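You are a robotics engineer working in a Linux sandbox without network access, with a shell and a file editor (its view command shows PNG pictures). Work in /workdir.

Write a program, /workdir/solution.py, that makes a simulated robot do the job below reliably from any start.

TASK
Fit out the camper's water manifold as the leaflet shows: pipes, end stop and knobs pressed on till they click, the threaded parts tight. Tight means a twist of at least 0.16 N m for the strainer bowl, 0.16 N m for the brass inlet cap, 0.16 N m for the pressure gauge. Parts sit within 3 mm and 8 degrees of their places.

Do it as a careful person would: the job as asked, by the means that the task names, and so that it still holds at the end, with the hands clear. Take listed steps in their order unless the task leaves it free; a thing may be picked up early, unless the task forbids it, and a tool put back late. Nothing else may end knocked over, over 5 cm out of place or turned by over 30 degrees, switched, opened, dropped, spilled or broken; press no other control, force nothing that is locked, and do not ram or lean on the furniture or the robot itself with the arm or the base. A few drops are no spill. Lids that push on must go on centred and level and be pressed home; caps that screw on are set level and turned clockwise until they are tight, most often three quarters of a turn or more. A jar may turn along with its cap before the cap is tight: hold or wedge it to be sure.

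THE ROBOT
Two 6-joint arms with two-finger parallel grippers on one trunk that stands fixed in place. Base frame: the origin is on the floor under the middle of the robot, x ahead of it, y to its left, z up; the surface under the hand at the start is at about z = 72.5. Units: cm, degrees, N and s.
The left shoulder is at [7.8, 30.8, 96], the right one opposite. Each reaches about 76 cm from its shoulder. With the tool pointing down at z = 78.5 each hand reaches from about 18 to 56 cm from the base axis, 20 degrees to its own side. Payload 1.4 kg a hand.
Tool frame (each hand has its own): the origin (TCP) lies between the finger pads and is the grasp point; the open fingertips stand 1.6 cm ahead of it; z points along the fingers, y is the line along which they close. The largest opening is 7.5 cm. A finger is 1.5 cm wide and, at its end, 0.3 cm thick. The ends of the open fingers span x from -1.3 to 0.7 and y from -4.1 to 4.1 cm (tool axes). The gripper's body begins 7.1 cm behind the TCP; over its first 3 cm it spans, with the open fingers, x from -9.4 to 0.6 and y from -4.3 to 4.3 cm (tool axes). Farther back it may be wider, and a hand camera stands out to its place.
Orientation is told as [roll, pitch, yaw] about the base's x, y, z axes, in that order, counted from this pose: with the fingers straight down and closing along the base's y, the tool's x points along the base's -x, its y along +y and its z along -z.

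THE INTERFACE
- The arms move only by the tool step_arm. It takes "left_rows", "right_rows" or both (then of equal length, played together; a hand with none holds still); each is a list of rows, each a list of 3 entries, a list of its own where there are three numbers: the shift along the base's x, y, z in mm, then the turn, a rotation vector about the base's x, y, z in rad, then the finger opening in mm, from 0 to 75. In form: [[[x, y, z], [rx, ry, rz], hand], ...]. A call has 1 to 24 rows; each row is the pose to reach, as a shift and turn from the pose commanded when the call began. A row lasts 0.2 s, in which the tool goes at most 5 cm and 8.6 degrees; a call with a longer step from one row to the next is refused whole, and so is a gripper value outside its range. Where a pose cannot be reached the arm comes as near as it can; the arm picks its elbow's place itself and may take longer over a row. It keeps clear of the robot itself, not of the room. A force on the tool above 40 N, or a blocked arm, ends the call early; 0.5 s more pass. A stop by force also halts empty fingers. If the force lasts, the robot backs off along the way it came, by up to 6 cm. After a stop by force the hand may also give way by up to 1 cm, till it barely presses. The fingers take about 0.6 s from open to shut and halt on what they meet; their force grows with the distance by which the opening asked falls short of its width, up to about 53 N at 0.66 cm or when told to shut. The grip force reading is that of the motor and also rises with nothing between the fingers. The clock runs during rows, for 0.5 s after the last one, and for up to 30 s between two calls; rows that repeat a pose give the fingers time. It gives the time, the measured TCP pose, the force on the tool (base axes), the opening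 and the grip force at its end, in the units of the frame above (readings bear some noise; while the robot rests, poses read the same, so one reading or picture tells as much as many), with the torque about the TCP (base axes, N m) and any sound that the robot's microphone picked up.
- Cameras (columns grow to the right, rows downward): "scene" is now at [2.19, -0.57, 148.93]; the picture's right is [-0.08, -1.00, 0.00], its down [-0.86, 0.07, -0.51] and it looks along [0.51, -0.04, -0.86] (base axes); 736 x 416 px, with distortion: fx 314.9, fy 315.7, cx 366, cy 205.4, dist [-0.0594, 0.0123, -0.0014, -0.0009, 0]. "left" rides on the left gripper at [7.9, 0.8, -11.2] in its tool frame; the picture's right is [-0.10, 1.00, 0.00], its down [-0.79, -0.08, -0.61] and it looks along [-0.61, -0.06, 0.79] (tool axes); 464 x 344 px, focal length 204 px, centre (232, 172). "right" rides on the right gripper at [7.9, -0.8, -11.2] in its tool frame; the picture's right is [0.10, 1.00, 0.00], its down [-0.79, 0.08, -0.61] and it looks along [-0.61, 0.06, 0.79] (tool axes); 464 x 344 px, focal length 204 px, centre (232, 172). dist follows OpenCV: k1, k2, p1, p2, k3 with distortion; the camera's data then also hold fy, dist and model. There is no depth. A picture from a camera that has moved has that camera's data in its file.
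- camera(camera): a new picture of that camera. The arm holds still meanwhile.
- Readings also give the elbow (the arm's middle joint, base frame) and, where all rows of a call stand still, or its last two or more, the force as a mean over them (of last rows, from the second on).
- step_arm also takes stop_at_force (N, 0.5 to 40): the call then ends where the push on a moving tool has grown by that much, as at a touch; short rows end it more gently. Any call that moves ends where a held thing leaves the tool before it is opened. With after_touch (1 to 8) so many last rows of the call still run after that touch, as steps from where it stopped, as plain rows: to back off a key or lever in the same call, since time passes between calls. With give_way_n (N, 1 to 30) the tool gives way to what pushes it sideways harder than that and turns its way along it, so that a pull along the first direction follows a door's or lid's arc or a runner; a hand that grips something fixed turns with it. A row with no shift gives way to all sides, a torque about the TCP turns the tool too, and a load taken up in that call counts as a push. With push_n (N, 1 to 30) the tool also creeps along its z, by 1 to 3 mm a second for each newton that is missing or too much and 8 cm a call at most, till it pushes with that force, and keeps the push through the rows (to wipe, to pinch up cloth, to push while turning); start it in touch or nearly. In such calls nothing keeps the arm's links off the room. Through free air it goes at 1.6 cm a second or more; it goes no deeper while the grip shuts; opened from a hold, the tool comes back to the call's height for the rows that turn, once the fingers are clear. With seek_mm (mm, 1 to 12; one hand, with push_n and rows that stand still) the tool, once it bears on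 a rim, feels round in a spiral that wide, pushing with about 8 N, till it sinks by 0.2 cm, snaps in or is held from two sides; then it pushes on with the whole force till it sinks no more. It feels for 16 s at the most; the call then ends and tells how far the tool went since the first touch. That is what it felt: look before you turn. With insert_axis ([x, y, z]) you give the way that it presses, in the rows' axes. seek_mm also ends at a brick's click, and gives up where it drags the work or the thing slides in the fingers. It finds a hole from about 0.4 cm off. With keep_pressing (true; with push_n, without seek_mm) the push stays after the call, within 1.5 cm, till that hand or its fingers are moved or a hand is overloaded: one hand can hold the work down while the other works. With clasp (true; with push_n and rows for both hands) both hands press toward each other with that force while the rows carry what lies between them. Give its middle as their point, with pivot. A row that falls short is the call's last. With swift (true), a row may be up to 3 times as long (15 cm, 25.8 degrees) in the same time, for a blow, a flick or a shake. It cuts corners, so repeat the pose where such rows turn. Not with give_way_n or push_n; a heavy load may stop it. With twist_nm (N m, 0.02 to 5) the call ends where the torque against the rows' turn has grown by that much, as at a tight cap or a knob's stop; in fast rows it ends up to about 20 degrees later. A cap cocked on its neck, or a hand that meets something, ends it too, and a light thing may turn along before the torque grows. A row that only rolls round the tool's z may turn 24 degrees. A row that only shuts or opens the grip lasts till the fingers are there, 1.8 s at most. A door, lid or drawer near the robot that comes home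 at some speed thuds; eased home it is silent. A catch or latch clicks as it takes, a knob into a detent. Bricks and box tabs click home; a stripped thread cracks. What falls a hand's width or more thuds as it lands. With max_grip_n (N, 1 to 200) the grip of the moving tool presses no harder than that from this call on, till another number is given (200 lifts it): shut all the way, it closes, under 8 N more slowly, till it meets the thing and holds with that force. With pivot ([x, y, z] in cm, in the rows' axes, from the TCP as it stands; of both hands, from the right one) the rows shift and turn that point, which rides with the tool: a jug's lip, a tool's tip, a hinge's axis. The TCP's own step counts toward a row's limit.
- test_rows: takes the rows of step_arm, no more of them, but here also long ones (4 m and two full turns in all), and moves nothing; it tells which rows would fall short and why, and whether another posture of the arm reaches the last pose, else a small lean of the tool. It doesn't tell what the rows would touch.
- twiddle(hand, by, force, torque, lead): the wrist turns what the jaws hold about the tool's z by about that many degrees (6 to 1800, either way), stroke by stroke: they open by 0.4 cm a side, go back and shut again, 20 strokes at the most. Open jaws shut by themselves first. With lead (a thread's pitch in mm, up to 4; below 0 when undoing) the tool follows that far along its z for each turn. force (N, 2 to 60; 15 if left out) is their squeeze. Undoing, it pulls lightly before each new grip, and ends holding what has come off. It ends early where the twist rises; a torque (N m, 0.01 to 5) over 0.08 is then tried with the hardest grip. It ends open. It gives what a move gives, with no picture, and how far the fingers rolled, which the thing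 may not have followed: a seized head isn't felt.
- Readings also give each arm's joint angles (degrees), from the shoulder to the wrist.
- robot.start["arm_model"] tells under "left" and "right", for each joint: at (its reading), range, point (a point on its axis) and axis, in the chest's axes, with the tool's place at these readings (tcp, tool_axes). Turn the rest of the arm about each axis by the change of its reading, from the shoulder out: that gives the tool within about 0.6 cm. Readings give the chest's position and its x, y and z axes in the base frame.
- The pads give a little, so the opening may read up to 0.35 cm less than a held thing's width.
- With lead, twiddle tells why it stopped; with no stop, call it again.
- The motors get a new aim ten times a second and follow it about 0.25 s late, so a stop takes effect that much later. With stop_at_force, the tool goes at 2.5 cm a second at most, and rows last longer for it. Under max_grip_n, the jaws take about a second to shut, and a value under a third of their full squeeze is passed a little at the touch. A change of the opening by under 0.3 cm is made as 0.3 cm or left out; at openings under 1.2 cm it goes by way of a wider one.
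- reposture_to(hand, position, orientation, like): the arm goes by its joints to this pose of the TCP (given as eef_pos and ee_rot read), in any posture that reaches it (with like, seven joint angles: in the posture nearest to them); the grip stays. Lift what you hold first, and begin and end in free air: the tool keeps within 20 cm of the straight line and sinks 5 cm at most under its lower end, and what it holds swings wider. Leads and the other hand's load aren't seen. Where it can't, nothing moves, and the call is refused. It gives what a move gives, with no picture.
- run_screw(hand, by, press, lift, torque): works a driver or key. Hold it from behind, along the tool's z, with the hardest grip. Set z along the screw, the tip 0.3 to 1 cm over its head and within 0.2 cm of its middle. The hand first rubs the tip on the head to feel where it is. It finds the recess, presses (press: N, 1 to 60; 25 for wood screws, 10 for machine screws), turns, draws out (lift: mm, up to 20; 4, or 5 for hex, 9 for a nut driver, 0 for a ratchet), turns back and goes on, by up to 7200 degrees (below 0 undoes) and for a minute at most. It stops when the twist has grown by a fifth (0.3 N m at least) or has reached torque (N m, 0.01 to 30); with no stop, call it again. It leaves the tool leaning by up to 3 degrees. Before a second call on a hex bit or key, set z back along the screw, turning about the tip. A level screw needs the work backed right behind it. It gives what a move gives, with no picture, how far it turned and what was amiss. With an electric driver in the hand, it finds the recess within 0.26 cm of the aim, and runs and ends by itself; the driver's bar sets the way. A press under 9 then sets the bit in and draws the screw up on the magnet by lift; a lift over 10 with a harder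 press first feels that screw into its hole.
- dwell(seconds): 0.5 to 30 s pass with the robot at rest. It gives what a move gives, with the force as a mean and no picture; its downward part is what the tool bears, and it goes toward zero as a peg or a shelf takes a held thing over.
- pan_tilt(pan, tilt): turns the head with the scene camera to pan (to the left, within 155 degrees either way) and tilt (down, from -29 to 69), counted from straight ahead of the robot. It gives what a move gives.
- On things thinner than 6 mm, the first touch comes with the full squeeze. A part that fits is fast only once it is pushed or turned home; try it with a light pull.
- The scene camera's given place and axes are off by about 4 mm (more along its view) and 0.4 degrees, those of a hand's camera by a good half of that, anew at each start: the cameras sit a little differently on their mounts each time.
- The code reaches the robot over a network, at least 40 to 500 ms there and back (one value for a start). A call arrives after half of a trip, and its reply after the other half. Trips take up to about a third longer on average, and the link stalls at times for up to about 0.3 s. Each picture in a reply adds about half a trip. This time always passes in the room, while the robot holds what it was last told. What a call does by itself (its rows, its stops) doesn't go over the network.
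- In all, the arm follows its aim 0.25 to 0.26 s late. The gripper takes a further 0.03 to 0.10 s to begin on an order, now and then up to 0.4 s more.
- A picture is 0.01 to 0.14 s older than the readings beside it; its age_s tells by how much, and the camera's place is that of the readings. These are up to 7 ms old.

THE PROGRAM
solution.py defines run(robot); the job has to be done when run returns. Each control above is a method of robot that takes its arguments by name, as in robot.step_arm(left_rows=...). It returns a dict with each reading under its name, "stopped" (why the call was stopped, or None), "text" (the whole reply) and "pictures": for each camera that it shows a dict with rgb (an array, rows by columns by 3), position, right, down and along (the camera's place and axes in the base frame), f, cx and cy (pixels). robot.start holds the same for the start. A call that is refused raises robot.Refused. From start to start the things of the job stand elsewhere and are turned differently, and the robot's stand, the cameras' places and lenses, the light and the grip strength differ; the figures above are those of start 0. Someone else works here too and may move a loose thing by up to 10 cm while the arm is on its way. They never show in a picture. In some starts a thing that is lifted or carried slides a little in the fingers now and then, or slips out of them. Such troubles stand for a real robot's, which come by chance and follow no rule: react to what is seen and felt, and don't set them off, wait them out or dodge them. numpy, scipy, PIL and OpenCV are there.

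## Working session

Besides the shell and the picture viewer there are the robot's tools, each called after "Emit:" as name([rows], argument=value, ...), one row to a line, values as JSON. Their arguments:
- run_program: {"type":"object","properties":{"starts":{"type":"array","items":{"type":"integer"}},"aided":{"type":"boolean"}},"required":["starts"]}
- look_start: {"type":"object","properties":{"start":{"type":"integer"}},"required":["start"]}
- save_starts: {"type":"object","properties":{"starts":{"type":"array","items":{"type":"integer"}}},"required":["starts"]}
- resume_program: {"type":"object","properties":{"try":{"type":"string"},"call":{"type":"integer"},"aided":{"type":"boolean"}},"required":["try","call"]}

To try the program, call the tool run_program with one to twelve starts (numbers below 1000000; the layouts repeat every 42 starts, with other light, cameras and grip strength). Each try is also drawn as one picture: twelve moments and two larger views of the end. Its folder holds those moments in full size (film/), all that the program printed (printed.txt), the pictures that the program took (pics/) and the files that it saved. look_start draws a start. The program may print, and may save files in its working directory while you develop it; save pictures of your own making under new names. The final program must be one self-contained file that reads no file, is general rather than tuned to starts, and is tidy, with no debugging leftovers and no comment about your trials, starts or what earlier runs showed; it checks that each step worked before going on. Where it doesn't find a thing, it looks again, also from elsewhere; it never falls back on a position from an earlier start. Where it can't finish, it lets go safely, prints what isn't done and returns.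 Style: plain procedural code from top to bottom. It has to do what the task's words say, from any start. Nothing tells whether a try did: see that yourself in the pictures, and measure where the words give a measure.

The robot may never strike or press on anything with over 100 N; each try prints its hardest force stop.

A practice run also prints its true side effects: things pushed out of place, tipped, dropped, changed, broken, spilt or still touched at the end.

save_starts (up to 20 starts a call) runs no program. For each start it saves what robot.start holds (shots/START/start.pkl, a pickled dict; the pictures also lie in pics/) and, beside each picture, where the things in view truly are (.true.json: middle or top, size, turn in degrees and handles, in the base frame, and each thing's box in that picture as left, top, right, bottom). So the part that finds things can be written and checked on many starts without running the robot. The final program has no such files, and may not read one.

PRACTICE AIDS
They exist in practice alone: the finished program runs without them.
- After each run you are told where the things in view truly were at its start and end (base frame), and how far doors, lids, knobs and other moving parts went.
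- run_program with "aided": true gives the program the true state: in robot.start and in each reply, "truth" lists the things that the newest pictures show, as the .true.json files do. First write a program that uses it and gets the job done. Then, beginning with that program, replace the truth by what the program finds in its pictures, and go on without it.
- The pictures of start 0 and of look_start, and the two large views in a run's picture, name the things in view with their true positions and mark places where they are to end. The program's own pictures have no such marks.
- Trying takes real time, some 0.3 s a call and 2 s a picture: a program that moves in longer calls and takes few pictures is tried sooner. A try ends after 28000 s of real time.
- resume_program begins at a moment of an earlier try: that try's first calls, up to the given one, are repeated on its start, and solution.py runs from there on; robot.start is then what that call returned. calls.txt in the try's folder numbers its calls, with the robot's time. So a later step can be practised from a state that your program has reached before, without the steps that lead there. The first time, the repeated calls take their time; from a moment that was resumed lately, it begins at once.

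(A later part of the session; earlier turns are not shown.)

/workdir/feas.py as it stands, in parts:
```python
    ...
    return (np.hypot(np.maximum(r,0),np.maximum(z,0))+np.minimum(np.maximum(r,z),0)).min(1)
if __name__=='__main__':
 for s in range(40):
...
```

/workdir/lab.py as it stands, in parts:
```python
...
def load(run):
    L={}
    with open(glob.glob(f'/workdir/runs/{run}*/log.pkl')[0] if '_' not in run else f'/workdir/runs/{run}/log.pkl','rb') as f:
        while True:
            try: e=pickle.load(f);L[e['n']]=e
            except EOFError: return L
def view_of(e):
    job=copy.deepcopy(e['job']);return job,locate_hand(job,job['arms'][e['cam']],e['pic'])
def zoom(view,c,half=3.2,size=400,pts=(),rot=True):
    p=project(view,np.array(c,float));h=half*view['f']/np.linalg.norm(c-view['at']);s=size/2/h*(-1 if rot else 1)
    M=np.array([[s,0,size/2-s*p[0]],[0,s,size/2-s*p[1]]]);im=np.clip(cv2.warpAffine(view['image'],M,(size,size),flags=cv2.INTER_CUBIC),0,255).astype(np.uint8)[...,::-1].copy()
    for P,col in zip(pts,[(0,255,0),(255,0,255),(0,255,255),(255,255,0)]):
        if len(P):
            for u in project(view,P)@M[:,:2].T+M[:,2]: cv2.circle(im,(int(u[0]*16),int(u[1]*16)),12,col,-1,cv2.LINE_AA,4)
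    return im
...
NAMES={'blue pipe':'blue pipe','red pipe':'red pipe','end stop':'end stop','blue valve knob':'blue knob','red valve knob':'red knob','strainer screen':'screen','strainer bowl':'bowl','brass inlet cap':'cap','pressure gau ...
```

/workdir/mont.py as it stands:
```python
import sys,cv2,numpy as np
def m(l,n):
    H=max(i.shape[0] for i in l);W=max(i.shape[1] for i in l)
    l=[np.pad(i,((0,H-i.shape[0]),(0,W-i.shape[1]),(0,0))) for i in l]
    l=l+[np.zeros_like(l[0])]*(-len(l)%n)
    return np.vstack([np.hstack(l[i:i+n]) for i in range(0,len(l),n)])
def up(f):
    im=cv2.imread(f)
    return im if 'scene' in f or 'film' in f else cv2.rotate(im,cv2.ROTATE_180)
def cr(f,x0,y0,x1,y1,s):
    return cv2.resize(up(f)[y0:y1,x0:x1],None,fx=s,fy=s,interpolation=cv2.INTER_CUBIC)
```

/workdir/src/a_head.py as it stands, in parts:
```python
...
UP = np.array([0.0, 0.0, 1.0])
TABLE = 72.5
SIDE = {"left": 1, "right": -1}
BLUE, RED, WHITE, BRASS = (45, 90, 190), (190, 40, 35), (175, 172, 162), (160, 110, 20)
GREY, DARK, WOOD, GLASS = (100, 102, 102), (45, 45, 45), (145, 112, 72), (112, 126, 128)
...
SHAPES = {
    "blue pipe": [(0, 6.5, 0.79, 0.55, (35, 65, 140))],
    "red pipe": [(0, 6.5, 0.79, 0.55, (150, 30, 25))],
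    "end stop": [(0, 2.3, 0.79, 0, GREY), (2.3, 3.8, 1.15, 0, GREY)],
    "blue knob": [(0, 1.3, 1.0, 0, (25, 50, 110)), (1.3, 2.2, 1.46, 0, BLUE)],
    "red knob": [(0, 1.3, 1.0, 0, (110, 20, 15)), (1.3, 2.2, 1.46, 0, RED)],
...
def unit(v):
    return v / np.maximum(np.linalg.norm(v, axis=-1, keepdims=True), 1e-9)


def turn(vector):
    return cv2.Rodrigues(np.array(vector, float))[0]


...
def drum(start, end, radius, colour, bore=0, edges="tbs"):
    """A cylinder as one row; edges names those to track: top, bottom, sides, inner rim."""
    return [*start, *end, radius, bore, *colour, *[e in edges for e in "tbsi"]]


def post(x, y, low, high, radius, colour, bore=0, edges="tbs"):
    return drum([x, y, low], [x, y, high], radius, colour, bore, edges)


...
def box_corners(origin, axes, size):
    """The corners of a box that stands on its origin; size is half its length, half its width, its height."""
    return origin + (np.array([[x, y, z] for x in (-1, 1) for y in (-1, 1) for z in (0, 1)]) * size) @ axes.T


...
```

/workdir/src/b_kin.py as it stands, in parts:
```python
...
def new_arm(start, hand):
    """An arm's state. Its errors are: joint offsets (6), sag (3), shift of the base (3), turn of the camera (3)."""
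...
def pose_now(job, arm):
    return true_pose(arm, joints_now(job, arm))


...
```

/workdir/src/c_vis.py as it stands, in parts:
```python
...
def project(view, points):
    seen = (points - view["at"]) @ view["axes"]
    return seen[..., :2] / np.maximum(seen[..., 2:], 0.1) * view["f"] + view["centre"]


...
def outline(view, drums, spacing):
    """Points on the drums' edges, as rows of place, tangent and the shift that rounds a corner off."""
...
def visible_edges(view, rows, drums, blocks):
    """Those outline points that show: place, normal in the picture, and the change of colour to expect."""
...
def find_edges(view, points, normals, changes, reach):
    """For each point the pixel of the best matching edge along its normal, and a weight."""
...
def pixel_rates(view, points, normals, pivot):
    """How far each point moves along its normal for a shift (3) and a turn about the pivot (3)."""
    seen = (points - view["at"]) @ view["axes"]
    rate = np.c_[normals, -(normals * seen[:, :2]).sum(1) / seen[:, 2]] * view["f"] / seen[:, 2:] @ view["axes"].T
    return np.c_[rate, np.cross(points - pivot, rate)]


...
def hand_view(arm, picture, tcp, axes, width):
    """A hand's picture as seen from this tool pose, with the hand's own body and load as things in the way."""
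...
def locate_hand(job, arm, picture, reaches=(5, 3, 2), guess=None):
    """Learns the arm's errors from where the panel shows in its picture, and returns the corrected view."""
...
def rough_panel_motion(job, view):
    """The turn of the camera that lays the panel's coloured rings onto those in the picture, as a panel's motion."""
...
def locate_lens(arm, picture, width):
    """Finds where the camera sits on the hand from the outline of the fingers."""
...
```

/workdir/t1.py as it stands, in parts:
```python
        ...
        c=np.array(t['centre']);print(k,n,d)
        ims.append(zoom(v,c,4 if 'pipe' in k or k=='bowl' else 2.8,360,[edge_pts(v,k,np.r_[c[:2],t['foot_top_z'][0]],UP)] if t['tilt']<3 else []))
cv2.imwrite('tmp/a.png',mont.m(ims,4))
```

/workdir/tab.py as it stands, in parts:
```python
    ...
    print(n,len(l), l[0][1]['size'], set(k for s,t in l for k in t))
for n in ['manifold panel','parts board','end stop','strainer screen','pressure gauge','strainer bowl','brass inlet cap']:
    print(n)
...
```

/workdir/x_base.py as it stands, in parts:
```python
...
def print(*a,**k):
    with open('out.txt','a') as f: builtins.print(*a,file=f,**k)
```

View /workdir/tmp/a.png

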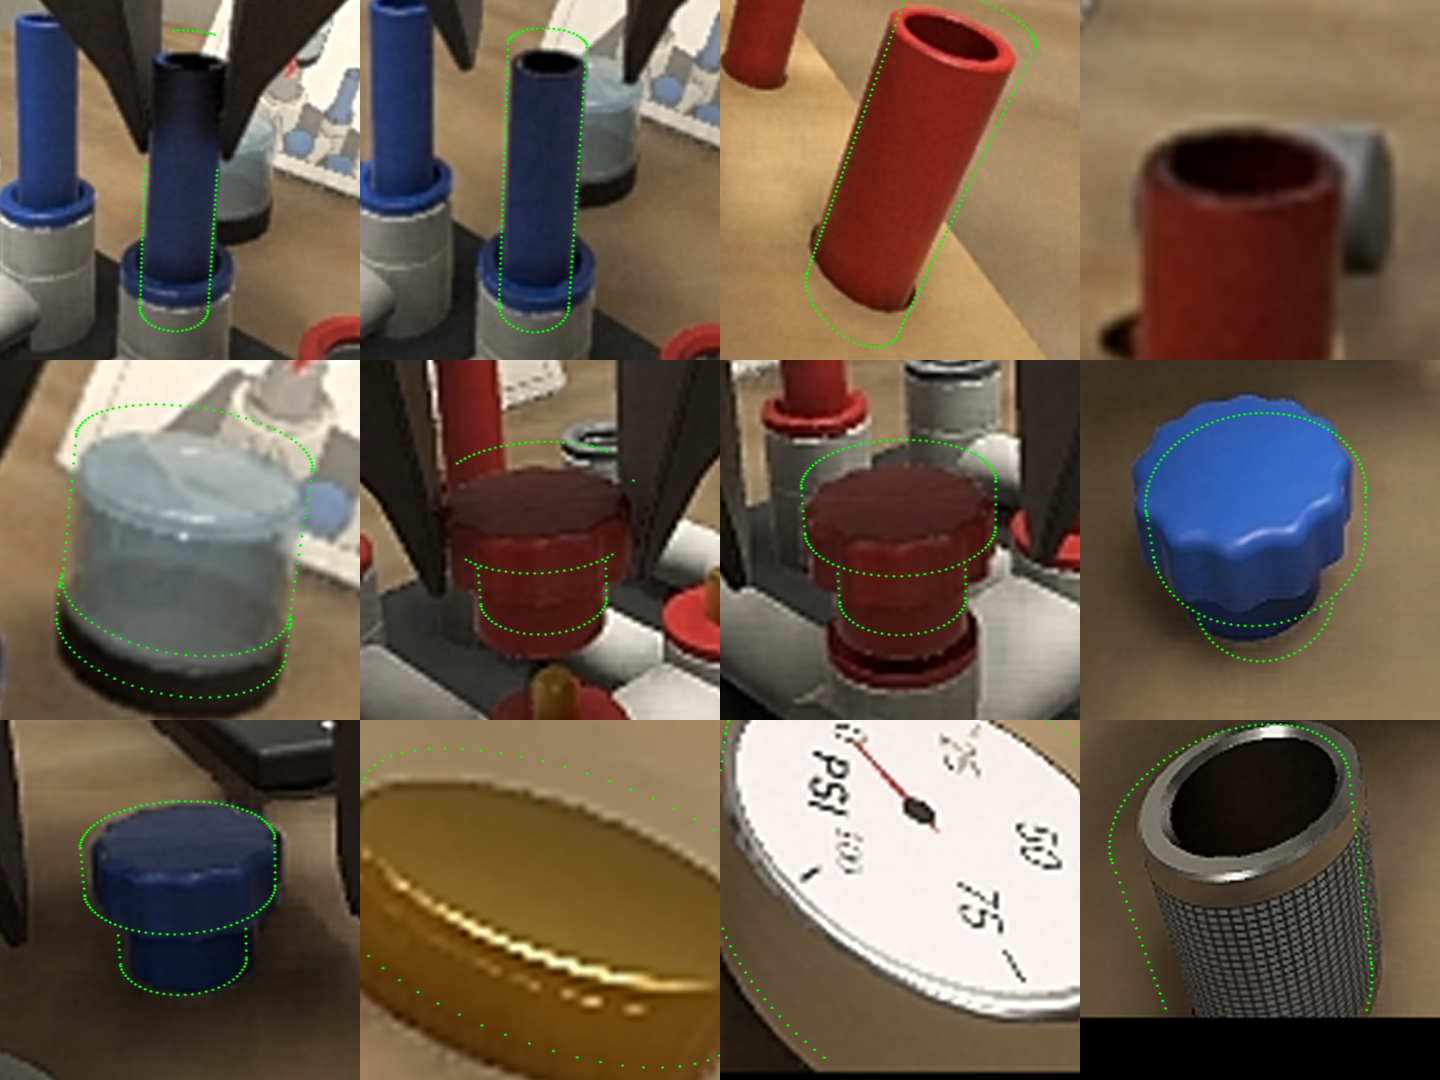

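```bash
cd /workdir && python - <<'E'
import pickle
d=pickle.load(open('runs/005_start3/log.pkl','rb'))
print(type(d),len(d))
def sh(e,dep=0):
    if isinstance(e,dict): return {k:(sh(v,dep+1) if dep<1 else type(v).__name__) for k,v in e.items()}
    if isinstance(e,(list,tuple)): return [sh(v,dep+1) for v in e[:4]] if dep<1 else 'list'
    return type(e).__name__ if not isinstance(e,str) else e[:20]
for e in d[:1]+d[4:7]: print(str(sh(e))[:900])
E
sed -n 1,40p ba2.py | cut -c1-220
```

```text
<class 'list'> 131
{'kind': 'move', 'h': 'left', 'cmd': 'list', 'r': {'stopped': 'NoneType', 'text': 'str', 'time_s': 'float', 'left_eef_pos': 'list', 'left_ee_rot': 'list', 'left_contact_force': 'list', 'left_moment': 'list', 'left_width': 'float', 'left_grasp_force': 'float', 'left_joint angles': 'list', 'left_elbow': 'list', 'right_eef_pos': 'list', 'right_ee_rot': 'list', 'right_contact_force': 'list', 'right_moment': 'list', 'right_width': 'float', 'right_grasp_force': 'float', 'right_joint angles': 'list', 'right_elbow': 'list', "left joints allow a turn about the tool's z of": 'list', 'chest position': 'list', 'chest axes': 'list', 'head pan, tilt': 'list', 'truth': 'list', 'pictures': 'dict'}}
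{'kind': 'pic', 'h': 'left', 'pic': {'position': 'ndarray', 'right': 'ndarray', 'down': 'ndarray', 'along': 'ndarray', 'f': 'float', 'cx': 'float', 'cy': 'float', 'age_s': 'float', 'rgb': 'ndarray'}, 'r': {'stopped': 'NoneType', 'text': 'str', 'time_s': 'float', 'left_eef_pos': 'list', 'left_ee_rot': 'list', 'left_contact_force': 'list', 'left_moment': 'list', 'left_width': 'float', 'left_grasp_force': 'float', 'left_joint angles': 'list', 'left_elbow': 'list', 'right_eef_pos': 'list', 'right_ee_rot': 'list', 'right_contact_force': 'list', 'right_moment': 'list', 'right_width': 'float', 'right_grasp_force': 'float', 'right_joint angles': 'list', 'right_elbow': 'list', "left joints allow a turn about the tool's z of": 'list', 'chest position': 'list', 'chest axes': 'list', 'head pan, tilt': 'list', 'truth': 'list', 'pictures': 'dict'}, 'truth': 'list'}
{'kind': 'move', 'h': 'left', 'cmd': 'list', 'r': {'stopped': 'NoneType', 'text': 'str', 'time_s': 'float', 'left_eef_pos': 'list', 'left_ee_rot': 'list', 'left_contact_force': 'list', 'left_moment': 'list', 'left_width': 'float', 'left_grasp_force': 'float', 'left_joint angles': 'list', 'left_elbow': 'list', 'right_eef_pos': 'list', 'right_ee_rot': 'list', 'right_contact_force': 'list', 'right_moment': 'list', 'right_width': 'float', 'right_grasp_force': 'float', 'right_joint angles': 'list', 'right_elbow': 'list', "left joints allow a turn about the tool's z of": 'list', 'chest position': 'list', 'chest axes': 'list', 'head pan, tilt': 'list', 'truth': 'list', 'pictures': 'dict'}}
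{'kind': 'pic', 'h': 'left', 'pic': {'position': 'ndarray', 'right': 'ndarray', 'down': 'ndarray', 'along': 'ndarray', 'f': 'float', 'cx': 'float', 'cy': 'float', 'age_s': 'float', 'rgb': 'ndarray'}, 'r': {'stopped': 'NoneType', 'text': 'str', 'time_s': 'float', 'left_eef_pos': 'list', 'left_ee_rot': 'list', 'left_contact_force': 'list', 'left_moment': 'list', 'left_width': 'float', 'left_grasp_force': 'float', 'left_joint angles': 'list', 'left_elbow': 'list', 'right_eef_pos': 'list', 'right_ee_rot': 'list', 'right_contact_force': 'list', 'right_moment': 'list', 'right_width': 'float', 'right_grasp_force': 'float', 'right_joint angles': 'list', 'right_elbow': 'list', "left joints allow a turn about the tool's z of": 'list', 'chest position': 'list', 'chest axes': 'list', 'head pan, tilt': 'list', 'truth': 'list', 'pictures': 'dict'}, 'truth': 'list'}
from ba1 import *
np.set_printoptions(precision=2,suppress=True,linewidth=170)
import sys
V=pickle.load(open('V.pkl','rb'))
keys=[k for k in G if k not in('pb',)]
for it in range(7):
    M,plate=model(G);H=np.zeros((len(keys),)*2);b=np.zeros(len(keys));qs=[];st={}
    Ms=[model(dict(G,**{k:G[k]+1e-3})) for k in keys]
    for i,v in enumerate(V):
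        v,q,_=track(v,M,plate,(3,2));V[i]=v;qs.append(q)
        reach=4 if it<2 else 2.5
        S,tg,n,w=match(v,np.vstack([outline(v,M),PO]),M,plate,reach);X=pts(S,M,plate)
        r=((tg-project(v,X))*n).sum(1);Jc,g=cam_jac(v,X,n)
        for s,rr,ww in zip(S,r,w):
            k=int(s[0]);st.setdefault((k%8 if 0<=k<32 else k,int(s[1])),[]).append((rr,ww))
        w=w/(1+(r/(reach/3))**2)**2
        Jg=np.array([((pts(S,*mm)-X)*g).sum(1)*1e3 for mm in Ms]).T
        sw=np.sqrt(w)[:,None];Q=np.linalg.qr(Jc*sw)[0];A=Jg*sw;A-=Q@(Q.T@A)
        H+=A.T@A;b+=A.T@(r*sw[:,0])
    a=np.zeros(len(keys));a[keys.index('px0')]=a[keys.index('px1')]=1;H+=np.outer(a,a)*1e4;b-=a*1e4*(G['px0']+G['px1'])
    d=np.linalg.solve(H+np.eye(len(keys))*10,b)
    for k,x in zip(keys,d):G[k]+=x*1.4
    print(np.mean(qs),np.abs(d).max())
print({k:round(float(x),3) for k,x in G.items()});json.dump(G,open('G.json','w'))
for k in sorted(st):
    a=np.array(st[k]);g=a[:,1]>.3;print(k,len(a),'%.2f med %.2f mad %.2f'%(g.mean(),np.median(a[g,0]),np.median(np.abs(a[g,0]))),end=' | ')
print(np.array(qs))
M,plate=model(G)
cv2.imwrite('tmp/m.png',mont([draw(V[i],M,plate,2)[::-1,::-1][200:] for i in(0,4,10,22)],2))
pickle.dump(V,open('V.pkl','wb'))
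```

```bash
cd /workdir && cat > t2.py <<'E'
from lab import *
V=[]
for s in (3,17,8):
    d=pickle.load(open(f'runs/005_start{s}/log.pkl','rb'));st=pickle.load(open(f'shots/{s}/start.pkl','rb'))
    T={}
    for e in d:
        for t in e.get('truth') or []: T[(t['name'],tuple(t['centre']))]=t
    pn=[t for t in T.values() if t['name']=='manifold panel'][0]
    job=dict(arms={h:new_arm(st,h) for h in SIDE},parts=[],axes=np.eye(3),origin=np.array([round(pn['centre'][0]-4.35)+4.35,pn['centre'][1],TABLE]))
    done=set()
    for e in d:
        if e['kind']!='pic' or e['h']=='scene': continue
        h=e['h'];arm=job['arms'][h];job['reply']=e['r']
        if h not in done:
            locate_lens(arm,e['pic'],e['r'][h+'_width']);v=hand_view(arm,e['pic'],*pose_now(job,arm),7.5)
            v=locate_hand(job,arm,e['pic'],(6,4,3),rough_panel_motion(job,v))
            if v['anchored']: done.add(h)
        v=locate_hand(job,arm,e['pic']);print(s,h[0],int(v['anchored']),end='; ')
        if v['anchored']: V.append(dict(v,truth=e['truth'],origin=job['origin'],s=s))
for n,e in load('008').items():
    if e['cam']!='scene':
        job,v=view_of(e)
        if v['anchored'] and not job['arms'][e['cam']]['held']: V.append(dict(v,truth=e['truth'],origin=job['origin'],s=21))
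for v in V: v['image']=v['image'].astype(np.uint8);v['free']=v['free'].astype(np.uint8)
pickle.dump(V,open('V2.pkl','wb'));print(len(V))
C={}
for v in V:
    for t in v['truth']:
        if t['name'] in NAMES:
            c=np.array(t['centre']);p=project(v,c)
            if 50<p[0]<415 and 40<p[1]<300 and not v['covered'][int(p[1])-12:int(p[1])+12,int(p[0])-12:int(p[0])+12].any(): C.setdefault(NAMES[t['name']],[]).append((np.linalg.norm(c-v['at']),v,t))
ims=[]
for k in('end stop','gauge','cap','bowl','screen'):
    l=sorted(C[k],key=lambda a:a[0])[:10];l.sort(key=lambda a:(a[1]['at'][2]-73)/a[0])
    for d,v,t in [l[0],l[2],l[4],l[-1]]: ims.append(zoom(v,np.array(t['centre']),4.2,280))
cv2.imwrite('tmp/a.png',mont.m([ims[4*j+i] for i in range(4) for j in range(5)],5))
E
python t2.py
```

```text
3 l 1; 3 l 1; 3 l 1; 3 l 1; 3 l 1; 3 l 1; 3 l 1; 3 l 1; 3 l 1; 3 l 1; 3 l 1; 3 l 1; 3 l 1; 3 l 1; 3 l 1; 3 l 0; 3 l 0; 3 l 1; 3 r 1; 3 r 1; 3 r 1; 3 r 1; 3 r 1; 3 r 1; 3 r 1; 3 r 1; 3 r 1; 3 r 1; 3 r 1; 3 r 1; 3 r 1; 3 r 1; 3 r 1; 3 r 0; 3 r 0; 3 r 1; 17 l 1; 17 l 1; 17 l 1; 17 l 1; 17 l 1; 17 l 1; 17 l 1; 17 l 1; 17 l 1; 17 l 1; 17 l 1; 17 l 1; 17 l 1; 17 l 1; 17 l 1; 17 l 0; 17 l 0; 17 l 1; 17 r 1; 17 r 1; 17 r 1; 17 r 1; 17 r 1; 17 r 1; 17 r 1; 17 r 1; 17 r 1; 17 r 1; 17 r 1; 17 r 1; 17 r 1; 17 r 1; 17 r 1; 17 r 0; 17 r 0; 17 r 1; 8 l 1; 8 l 0; 8 l 1; 8 l 1; 8 l 1; 8 l 1; 8 l 1; 8 l 1; 8 l 1; 8 l 1; 8 l 1; 8 l 0; 8 l 0; 8 l 1; 8 r 1; 8 r 1; 8 r 1; 8 r 1; 8 r 1; 8 r 1; 8 r 1; 8 r 1; 8 r 1; 8 r 1; 8 r 1; 8 r 1; 8 r 1; 8 r 1; 8 r 1; 8 r 0; 8 r 1; 115
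```

View /workdir/tmp/a.png

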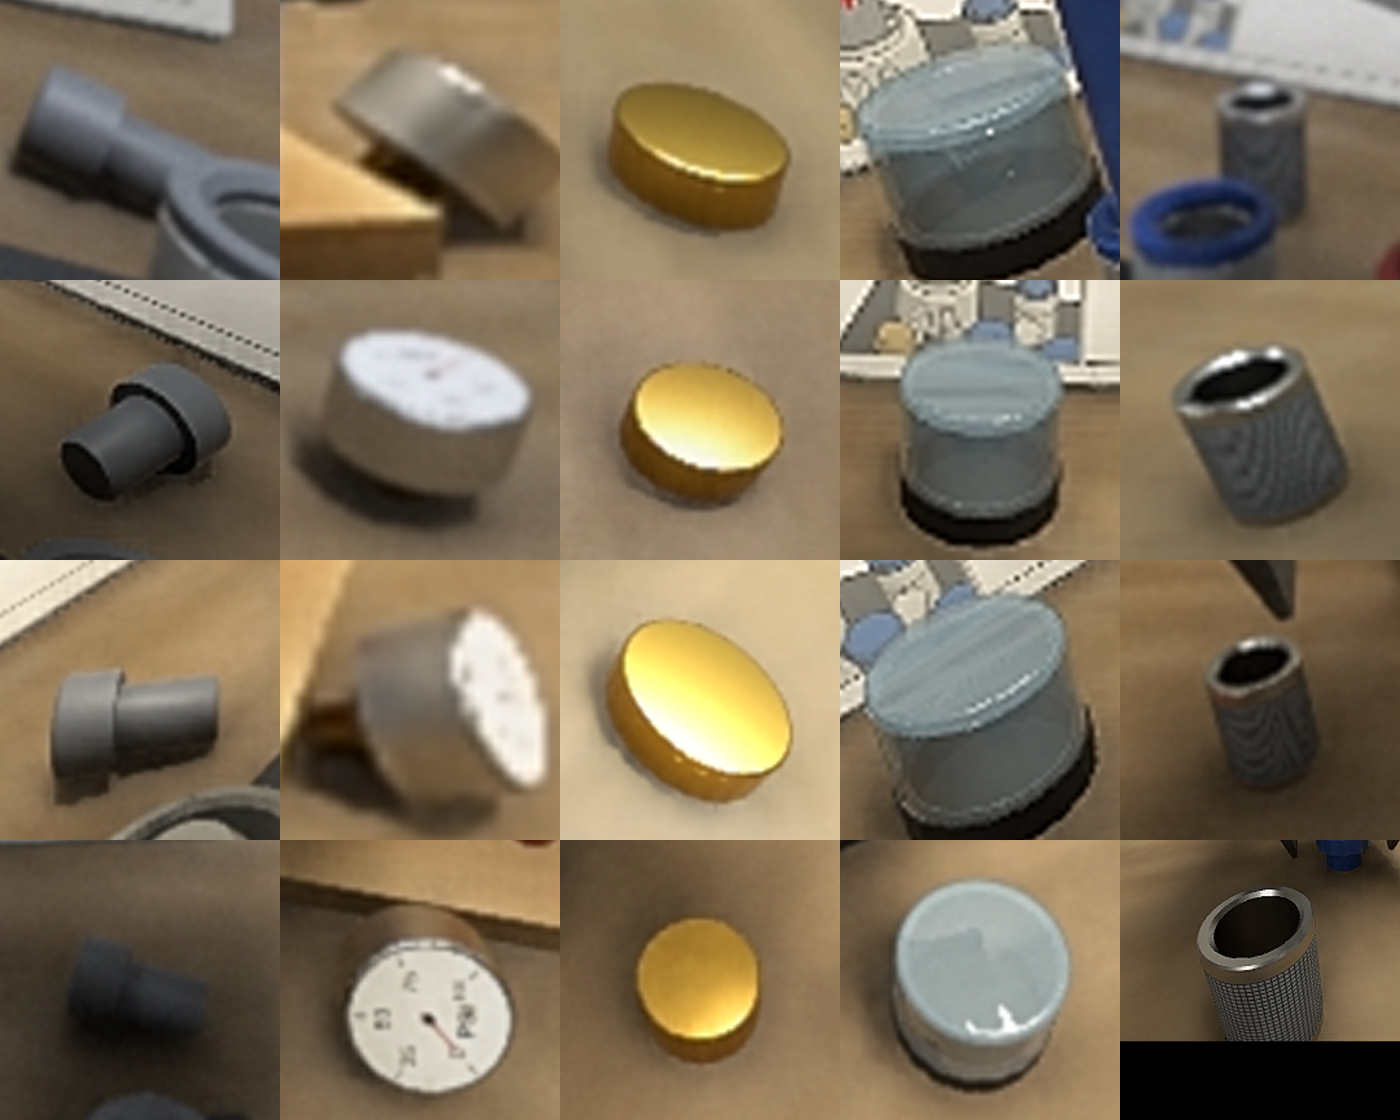

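```bash
cd /workdir && cat > ba3.py <<'E'
from lab import *
V=pickle.load(open('V2.pkl','rb'))
G=dict(sx=4.,sy=5.5,dy=4.7,gy=-13.5,s1=4.97,s2=5.29,sr=1.3,sb=.8,swr=1.31,tz=2.44,tr=.91,vx=-3.8,v1=4.44,v2=4.77,vr=1.24,vwr=1.28,st=5.67,str=.38,
 gx=-3.8,gpy=-14.,g1=4.77,g2=5.78,gr=1.19,gwr=1.17,ix=-4.2,iy=11.8,i1=4.2,i2=5.19,ir=1.24,hx=3.6,hy=11.8,h1=4.12,hr=2.6,h2=4.95,nr=1.97,mz=2.75,mr=1.31,
 px=7.65,py=16.5,p0=.4,p1=1.22,
 pr=.77,pb=.55,pl=6.5,k1=1.25,kr1=1.,kr=1.46,kl=2.2,cl=3.6,cr=1.3,cb=1.0,b1=.9,br1=2.45,br=2.4,bl=4.4,al=1.5,ar=1.65,u1=1.7,ur=2.1,ul=3.5,ur1=.7)
if os.path.exists('G3.pkl'): G.update(pickle.load(open('G3.pkl','rb'))[0]);[v.update(at=a,axes=b) for v,(a,b) in zip(V,pickle.load(open('G3.pkl','rb'))[1])]
else:
    for v in V: v['at']=v['at']+[0,0,.4]
def model(G,v):
    g=type('g',(),G);rows=[]
    for y,c in zip([g.sy-i*g.dy for i in range(4)]+[g.gy],(BLUE,BLUE,RED,RED,GREY)):
        rows+=[post(g.sx,y,g.s1,g.s2,g.sr,c,g.sb),post(g.sx,y,1.2,g.s1,g.swr,WHITE,g.sb,'s'),drum([g.vx,y,g.tz],[g.sx,y,g.tz],g.tr,WHITE,0,'s')]
        if c!=GREY: rows+=[post(g.vx,y,g.v1,g.v2,g.vr,c),post(g.vx,y,2.4,g.v1,g.vwr,WHITE,0,'s'),post(g.vx,y,g.v2,g.st,g.str,BRASS),post(g.vx,y,1.2,2.4,.9,WHITE,0,'')]
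    rows+=[post(g.gx,g.gpy,g.g1,g.g2,g.gr,BRASS,.72),post(g.gx,g.gpy,1.2,g.g1,g.gwr,WHITE,0,''),post(g.ix,g.iy,g.i1,g.i2,g.ir,BRASS),post(g.ix,g.iy,1.2,g.i1,1.45,BRASS,0,''),
      post(g.hx,g.hy,1.2,g.h1,g.hr,WHITE,0,'ts'),post(g.hx,g.hy,g.h1,g.h2,g.nr,WHITE,1.7,'t'),post(g.hx,g.hy,g.h1,5.5,.9,WHITE,0,''),
      drum([g.vx,7.5,g.mz],[g.vx,-.8,g.mz],g.mr,WHITE,0,'s'),drum([g.vx,-2.3,g.mz],[g.vx,-15.3,g.mz],g.mr,WHITE,0,'s'),drum([-4.2,11.8,2.44],[3.6,11.8,2.44],.9,WHITE,0,''),drum([-3.8,7,2.44],[3.6,11.8,2.44],.9,WHITE,0,'')]
    D=np.array(rows,float);D[:,:3]+=v['origin'];D[:,3:6]+=v['origin'];rows=[]
    for t in v['truth']:
        k=NAMES.get(t['name'])
        if t['name']=='parts board': continue
        if not k or t['tilt']>1: continue
        c=SHAPES[k][-1][4]
        S={'pipe':[(0,1.4,g.pr,0,WOOD,''),(1.4,g.pl,g.pr,g.pb,c,'ts')],'knob':[(0,g.k1,g.kr1,0,SHAPES[k][0][4],'bs'),(g.k1,g.kl,g.kr,0,c,'tbs')],'screen':[(0,g.cl,g.cr,g.cb,c,'tbsi')],
         'bowl':[(0,g.b1,g.br1,0,(25,25,25),'tbs'),(g.b1,g.bl,g.br,0,c,'ts')],'cap':[(0,g.al,g.ar,0,c,'tbs')],
         'gauge':[(0,g.u1,g.ur1,0,BRASS,'bs'),(g.u1,g.ul-.05,g.ur,0,(115,105,90),'bs'),(g.ul-.05,g.ul,g.ur,0,(230,230,230),'t')]}[k.split()[-1]]
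        rows+=[post(*t['centre'][:2],t['foot_top_z'][0]+a,t['foot_top_z'][0]+b,r,c,bo,e) for a,b,r,bo,c,e in S]
    return np.vstack([D]+rows)
def plate(G,o):
    rows=[]
    for along,count in ((0,20),(1,46)):
        way,out=np.eye(3)[along],np.eye(3)[1-along]
        for t in np.linspace(-.93,.93,count):
            rows+=[np.r_[o+np.array([G['px'],G['py'],0])*(t*way+s*out)+UP*G['p%d'%top],way,-.05*(s*out+(2*top-1)*UP)] for s in(-1,1) for top in(0,1)]
    return np.array(rows)
keys=list(G)
def edges(v,D):
    O=[outline(v,D[i:i+1],2) for i in range(len(D))];P=plate(G,v['origin'])
    idx=np.concatenate([np.full(len(o),i) for i,o in enumerate(O)]+[-1-np.arange(len(P))]);R=np.vstack(O+[P])
    X,n,ch=visible_edges(v,R,D,[ConvexHull(box_corners(v['origin']+UP*G['p0'],np.eye(3),[G['px'],G['py'],G['p1']-G['p0']])).equations])
    look={tuple(x):i for x,i in zip(R[:,:3]+R[:,6:],idx)}
    return X,n,ch,np.array([look[tuple(x)] for x in X])
if __name__=='__main__':
  for it in range(int(sys.argv[1])):
    H=np.zeros((len(keys),)*2);b=np.zeros(len(keys));qs=[]
    reach=float(sys.argv[2])
    for v0 in V:
        v=dict(v0,image=v0['image'].astype(np.float32),free=v0['free'].astype(np.float32))
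        D=model(G,v);X,n,ch,idx=edges(v,D)
        if len(X)<200: continue
        tg,w=find_edges(v,X,n,ch,reach);r=((tg-project(v,X))*n).sum(1);J=pixel_rates(v,X,n,v['at'])
        qs.append(np.mean((w>.15)&(np.abs(r)<.9)))
        d=D[np.maximum(idx,0)];ax=d[:,3:6]-d[:,:3];t=((X-d[:,:3])*ax).sum(1)/(ax**2).sum(1);rad=X-d[:,:3]-t[:,None]*ax;rr=np.linalg.norm(rad,axis=1);inner=np.abs(rr-d[:,7])<np.abs(rr-d[:,6])
        t=np.where(np.linalg.norm(ax,axis=1)<.5,np.round(np.clip(t,0,1)),t)
        P=plate(G,v['origin']);Jg=[]
        for k in keys:
            G2=dict(G,**{k:G[k]+1e-3})
            if k in('px','py','p0','p1'): dX=(plate(G2,v['origin'])-P)[np.maximum(-1-idx,0),:3]*(idx<0)[:,None]
            else:
                e=(model(G2,v)-D)[np.maximum(idx,0)];dX=(e[:,:3]*(1-t[:,None])+e[:,3:6]*t[:,None]+unit(rad)*np.where(inner,e[:,7],e[:,6])[:,None])*(idx>=0)[:,None]
            Jg.append((dX*J[:,:3]).sum(1)*1e3)
        sw=np.sqrt(w/(1+(r/(reach/2))**2)**2)[:,None];A=np.array(Jg).T*sw;Jw=J*sw;rw=r*sw[:,0]
        K=np.linalg.solve(Jw.T@Jw+np.diag([4]*3+[1e3]*3),Jw.T);v0['K']=(K@rw,K@A)
        H+=A.T@(A-Jw@(K@A));b+=A.T@(rw-Jw@(K@rw))
    dG=np.linalg.solve(H+np.eye(len(keys))*100,b)
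    for k,x in zip(keys,dG): G[k]+=x*1.3
    for v in V:
        if 'K' in v: m=1.3*(v['K'][0]-v['K'][1]@dG);v['at']=v['at']-m[:3];v['axes']=turn(-m[3:])@v['axes'];del v['K']
    print(np.mean(qs),np.abs(dG).max(),keys[np.abs(dG).argmax()],flush=True)
  print({k:round(float(x),2) for k,x in G.items()});pickle.dump((G,[(v['at'],v['axes']) for v in V]),open('G3.pkl','wb'))
E
rm -f G3.pkl; export OMP_NUM_THREADS=1; time python ba3.py 5 6; python ba3.py 6 3
```

```text
0.7778139264400317 0.12249472906307661 ur
0.8209873038073362 0.04616245634646323 p0
0.8225282612435704 0.03781067461894456 u1
0.8231264211495398 0.0228943352460894 i1
0.8232295483020613 0.02217332146614804 i1
{'sx': 3.94, 'sy': 5.51, 'dy': 4.7, 'gy': -13.5, 's1': 5.02, 's2': 5.44, 'sr': 1.29, 'sb': 0.8, 'swr': 1.31, 'tz': 2.56, 'tr': 0.89, 'vx': -3.85, 'v1': 4.49, 'v2': 4.83, 'vr': 1.24, 'vwr': 1.28, 'st': 5.73, 'str': 0.38, 'gx': -3.85, 'gpy': -14.0, 'g1': 4.82, 'g2': 5.84, 'gr': 1.18, 'gwr': 1.17, 'ix': -4.24, 'iy': 11.79, 'i1': 4.36, 'i2': 5.29, 'ir': 1.21, 'hx': 3.54, 'hy': 11.8, 'h1': 4.21, 'hr': 2.6, 'h2': 5.03, 'nr': 1.97, 'mz': 2.83, 'mr': 1.31, 'px': 7.62, 'py': 16.53, 'p0': 0.18, 'p1': 1.33, 'pr': 0.77, 'pb': 0.55, 'pl': 6.52, 'k1': 1.23, 'kr1': 1.03, 'kr': 1.42, 'kl': 2.14, 'cl': 3.49, 'cr': 1.26, 'cb': 0.93, 'b1': 1.06, 'br1': 2.44, 'br': 2.3, 'bl': 4.27, 'al': 1.47, 'ar': 1.62, 'u1': 1.55, 'ur': 1.93, 'ul': 3.58, 'ur1': 0.54}
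0.8438367744282764 0.06382123507251355 k1
0.8525084493013135 0.043834607292145326 p0
0.8539211036684673 0.041375548272917624 p0
0.854945115023049 0.026655451072930637 p0
0.8555339954829427 0.011486324842229724 p0
0.8559679901532958 0.009763537645506097 i1
{'sx': 3.95, 'sy': 5.51, 'dy': 4.7, 'gy': -13.5, 's1': 5.02, 's2': 5.43, 'sr': 1.29, 'sb': 0.8, 'swr': 1.31, 'tz': 2.51, 'tr': 0.91, 'vx': -3.85, 'v1': 4.48, 'v2': 4.82, 'vr': 1.24, 'vwr': 1.28, 'st': 5.71, 'str': 0.38, 'gx': -3.85, 'gpy': -14.0, 'g1': 4.81, 'g2': 5.83, 'gr': 1.18, 'gwr': 1.17, 'ix': -4.24, 'iy': 11.79, 'i1': 4.44, 'i2': 5.28, 'ir': 1.22, 'hx': 3.55, 'hy': 11.8, 'h1': 4.2, 'hr': 2.6, 'h2': 5.04, 'nr': 1.96, 'mz': 2.82, 'mr': 1.31, 'px': 7.66, 'py': 16.53, 'p0': 0.39, 'p1': 1.29, 'pr': 0.76, 'pb': 0.55, 'pl': 6.51, 'k1': 1.13, 'kr1': 1.03, 'kr': 1.42, 'kl': 2.13, 'cl': 3.51, 'cr': 1.28, 'cb': 0.92, 'b1': 1.09, 'br1': 2.43, 'br': 2.3, 'bl': 4.27, 'al': 1.47, 'ar': 1.62, 'u1': 1.48, 'ur': 1.92, 'ul': 3.56, 'ur1': 0.55}
real	0m34.832s
user	0m32.792s
sys	0m1.948s
```

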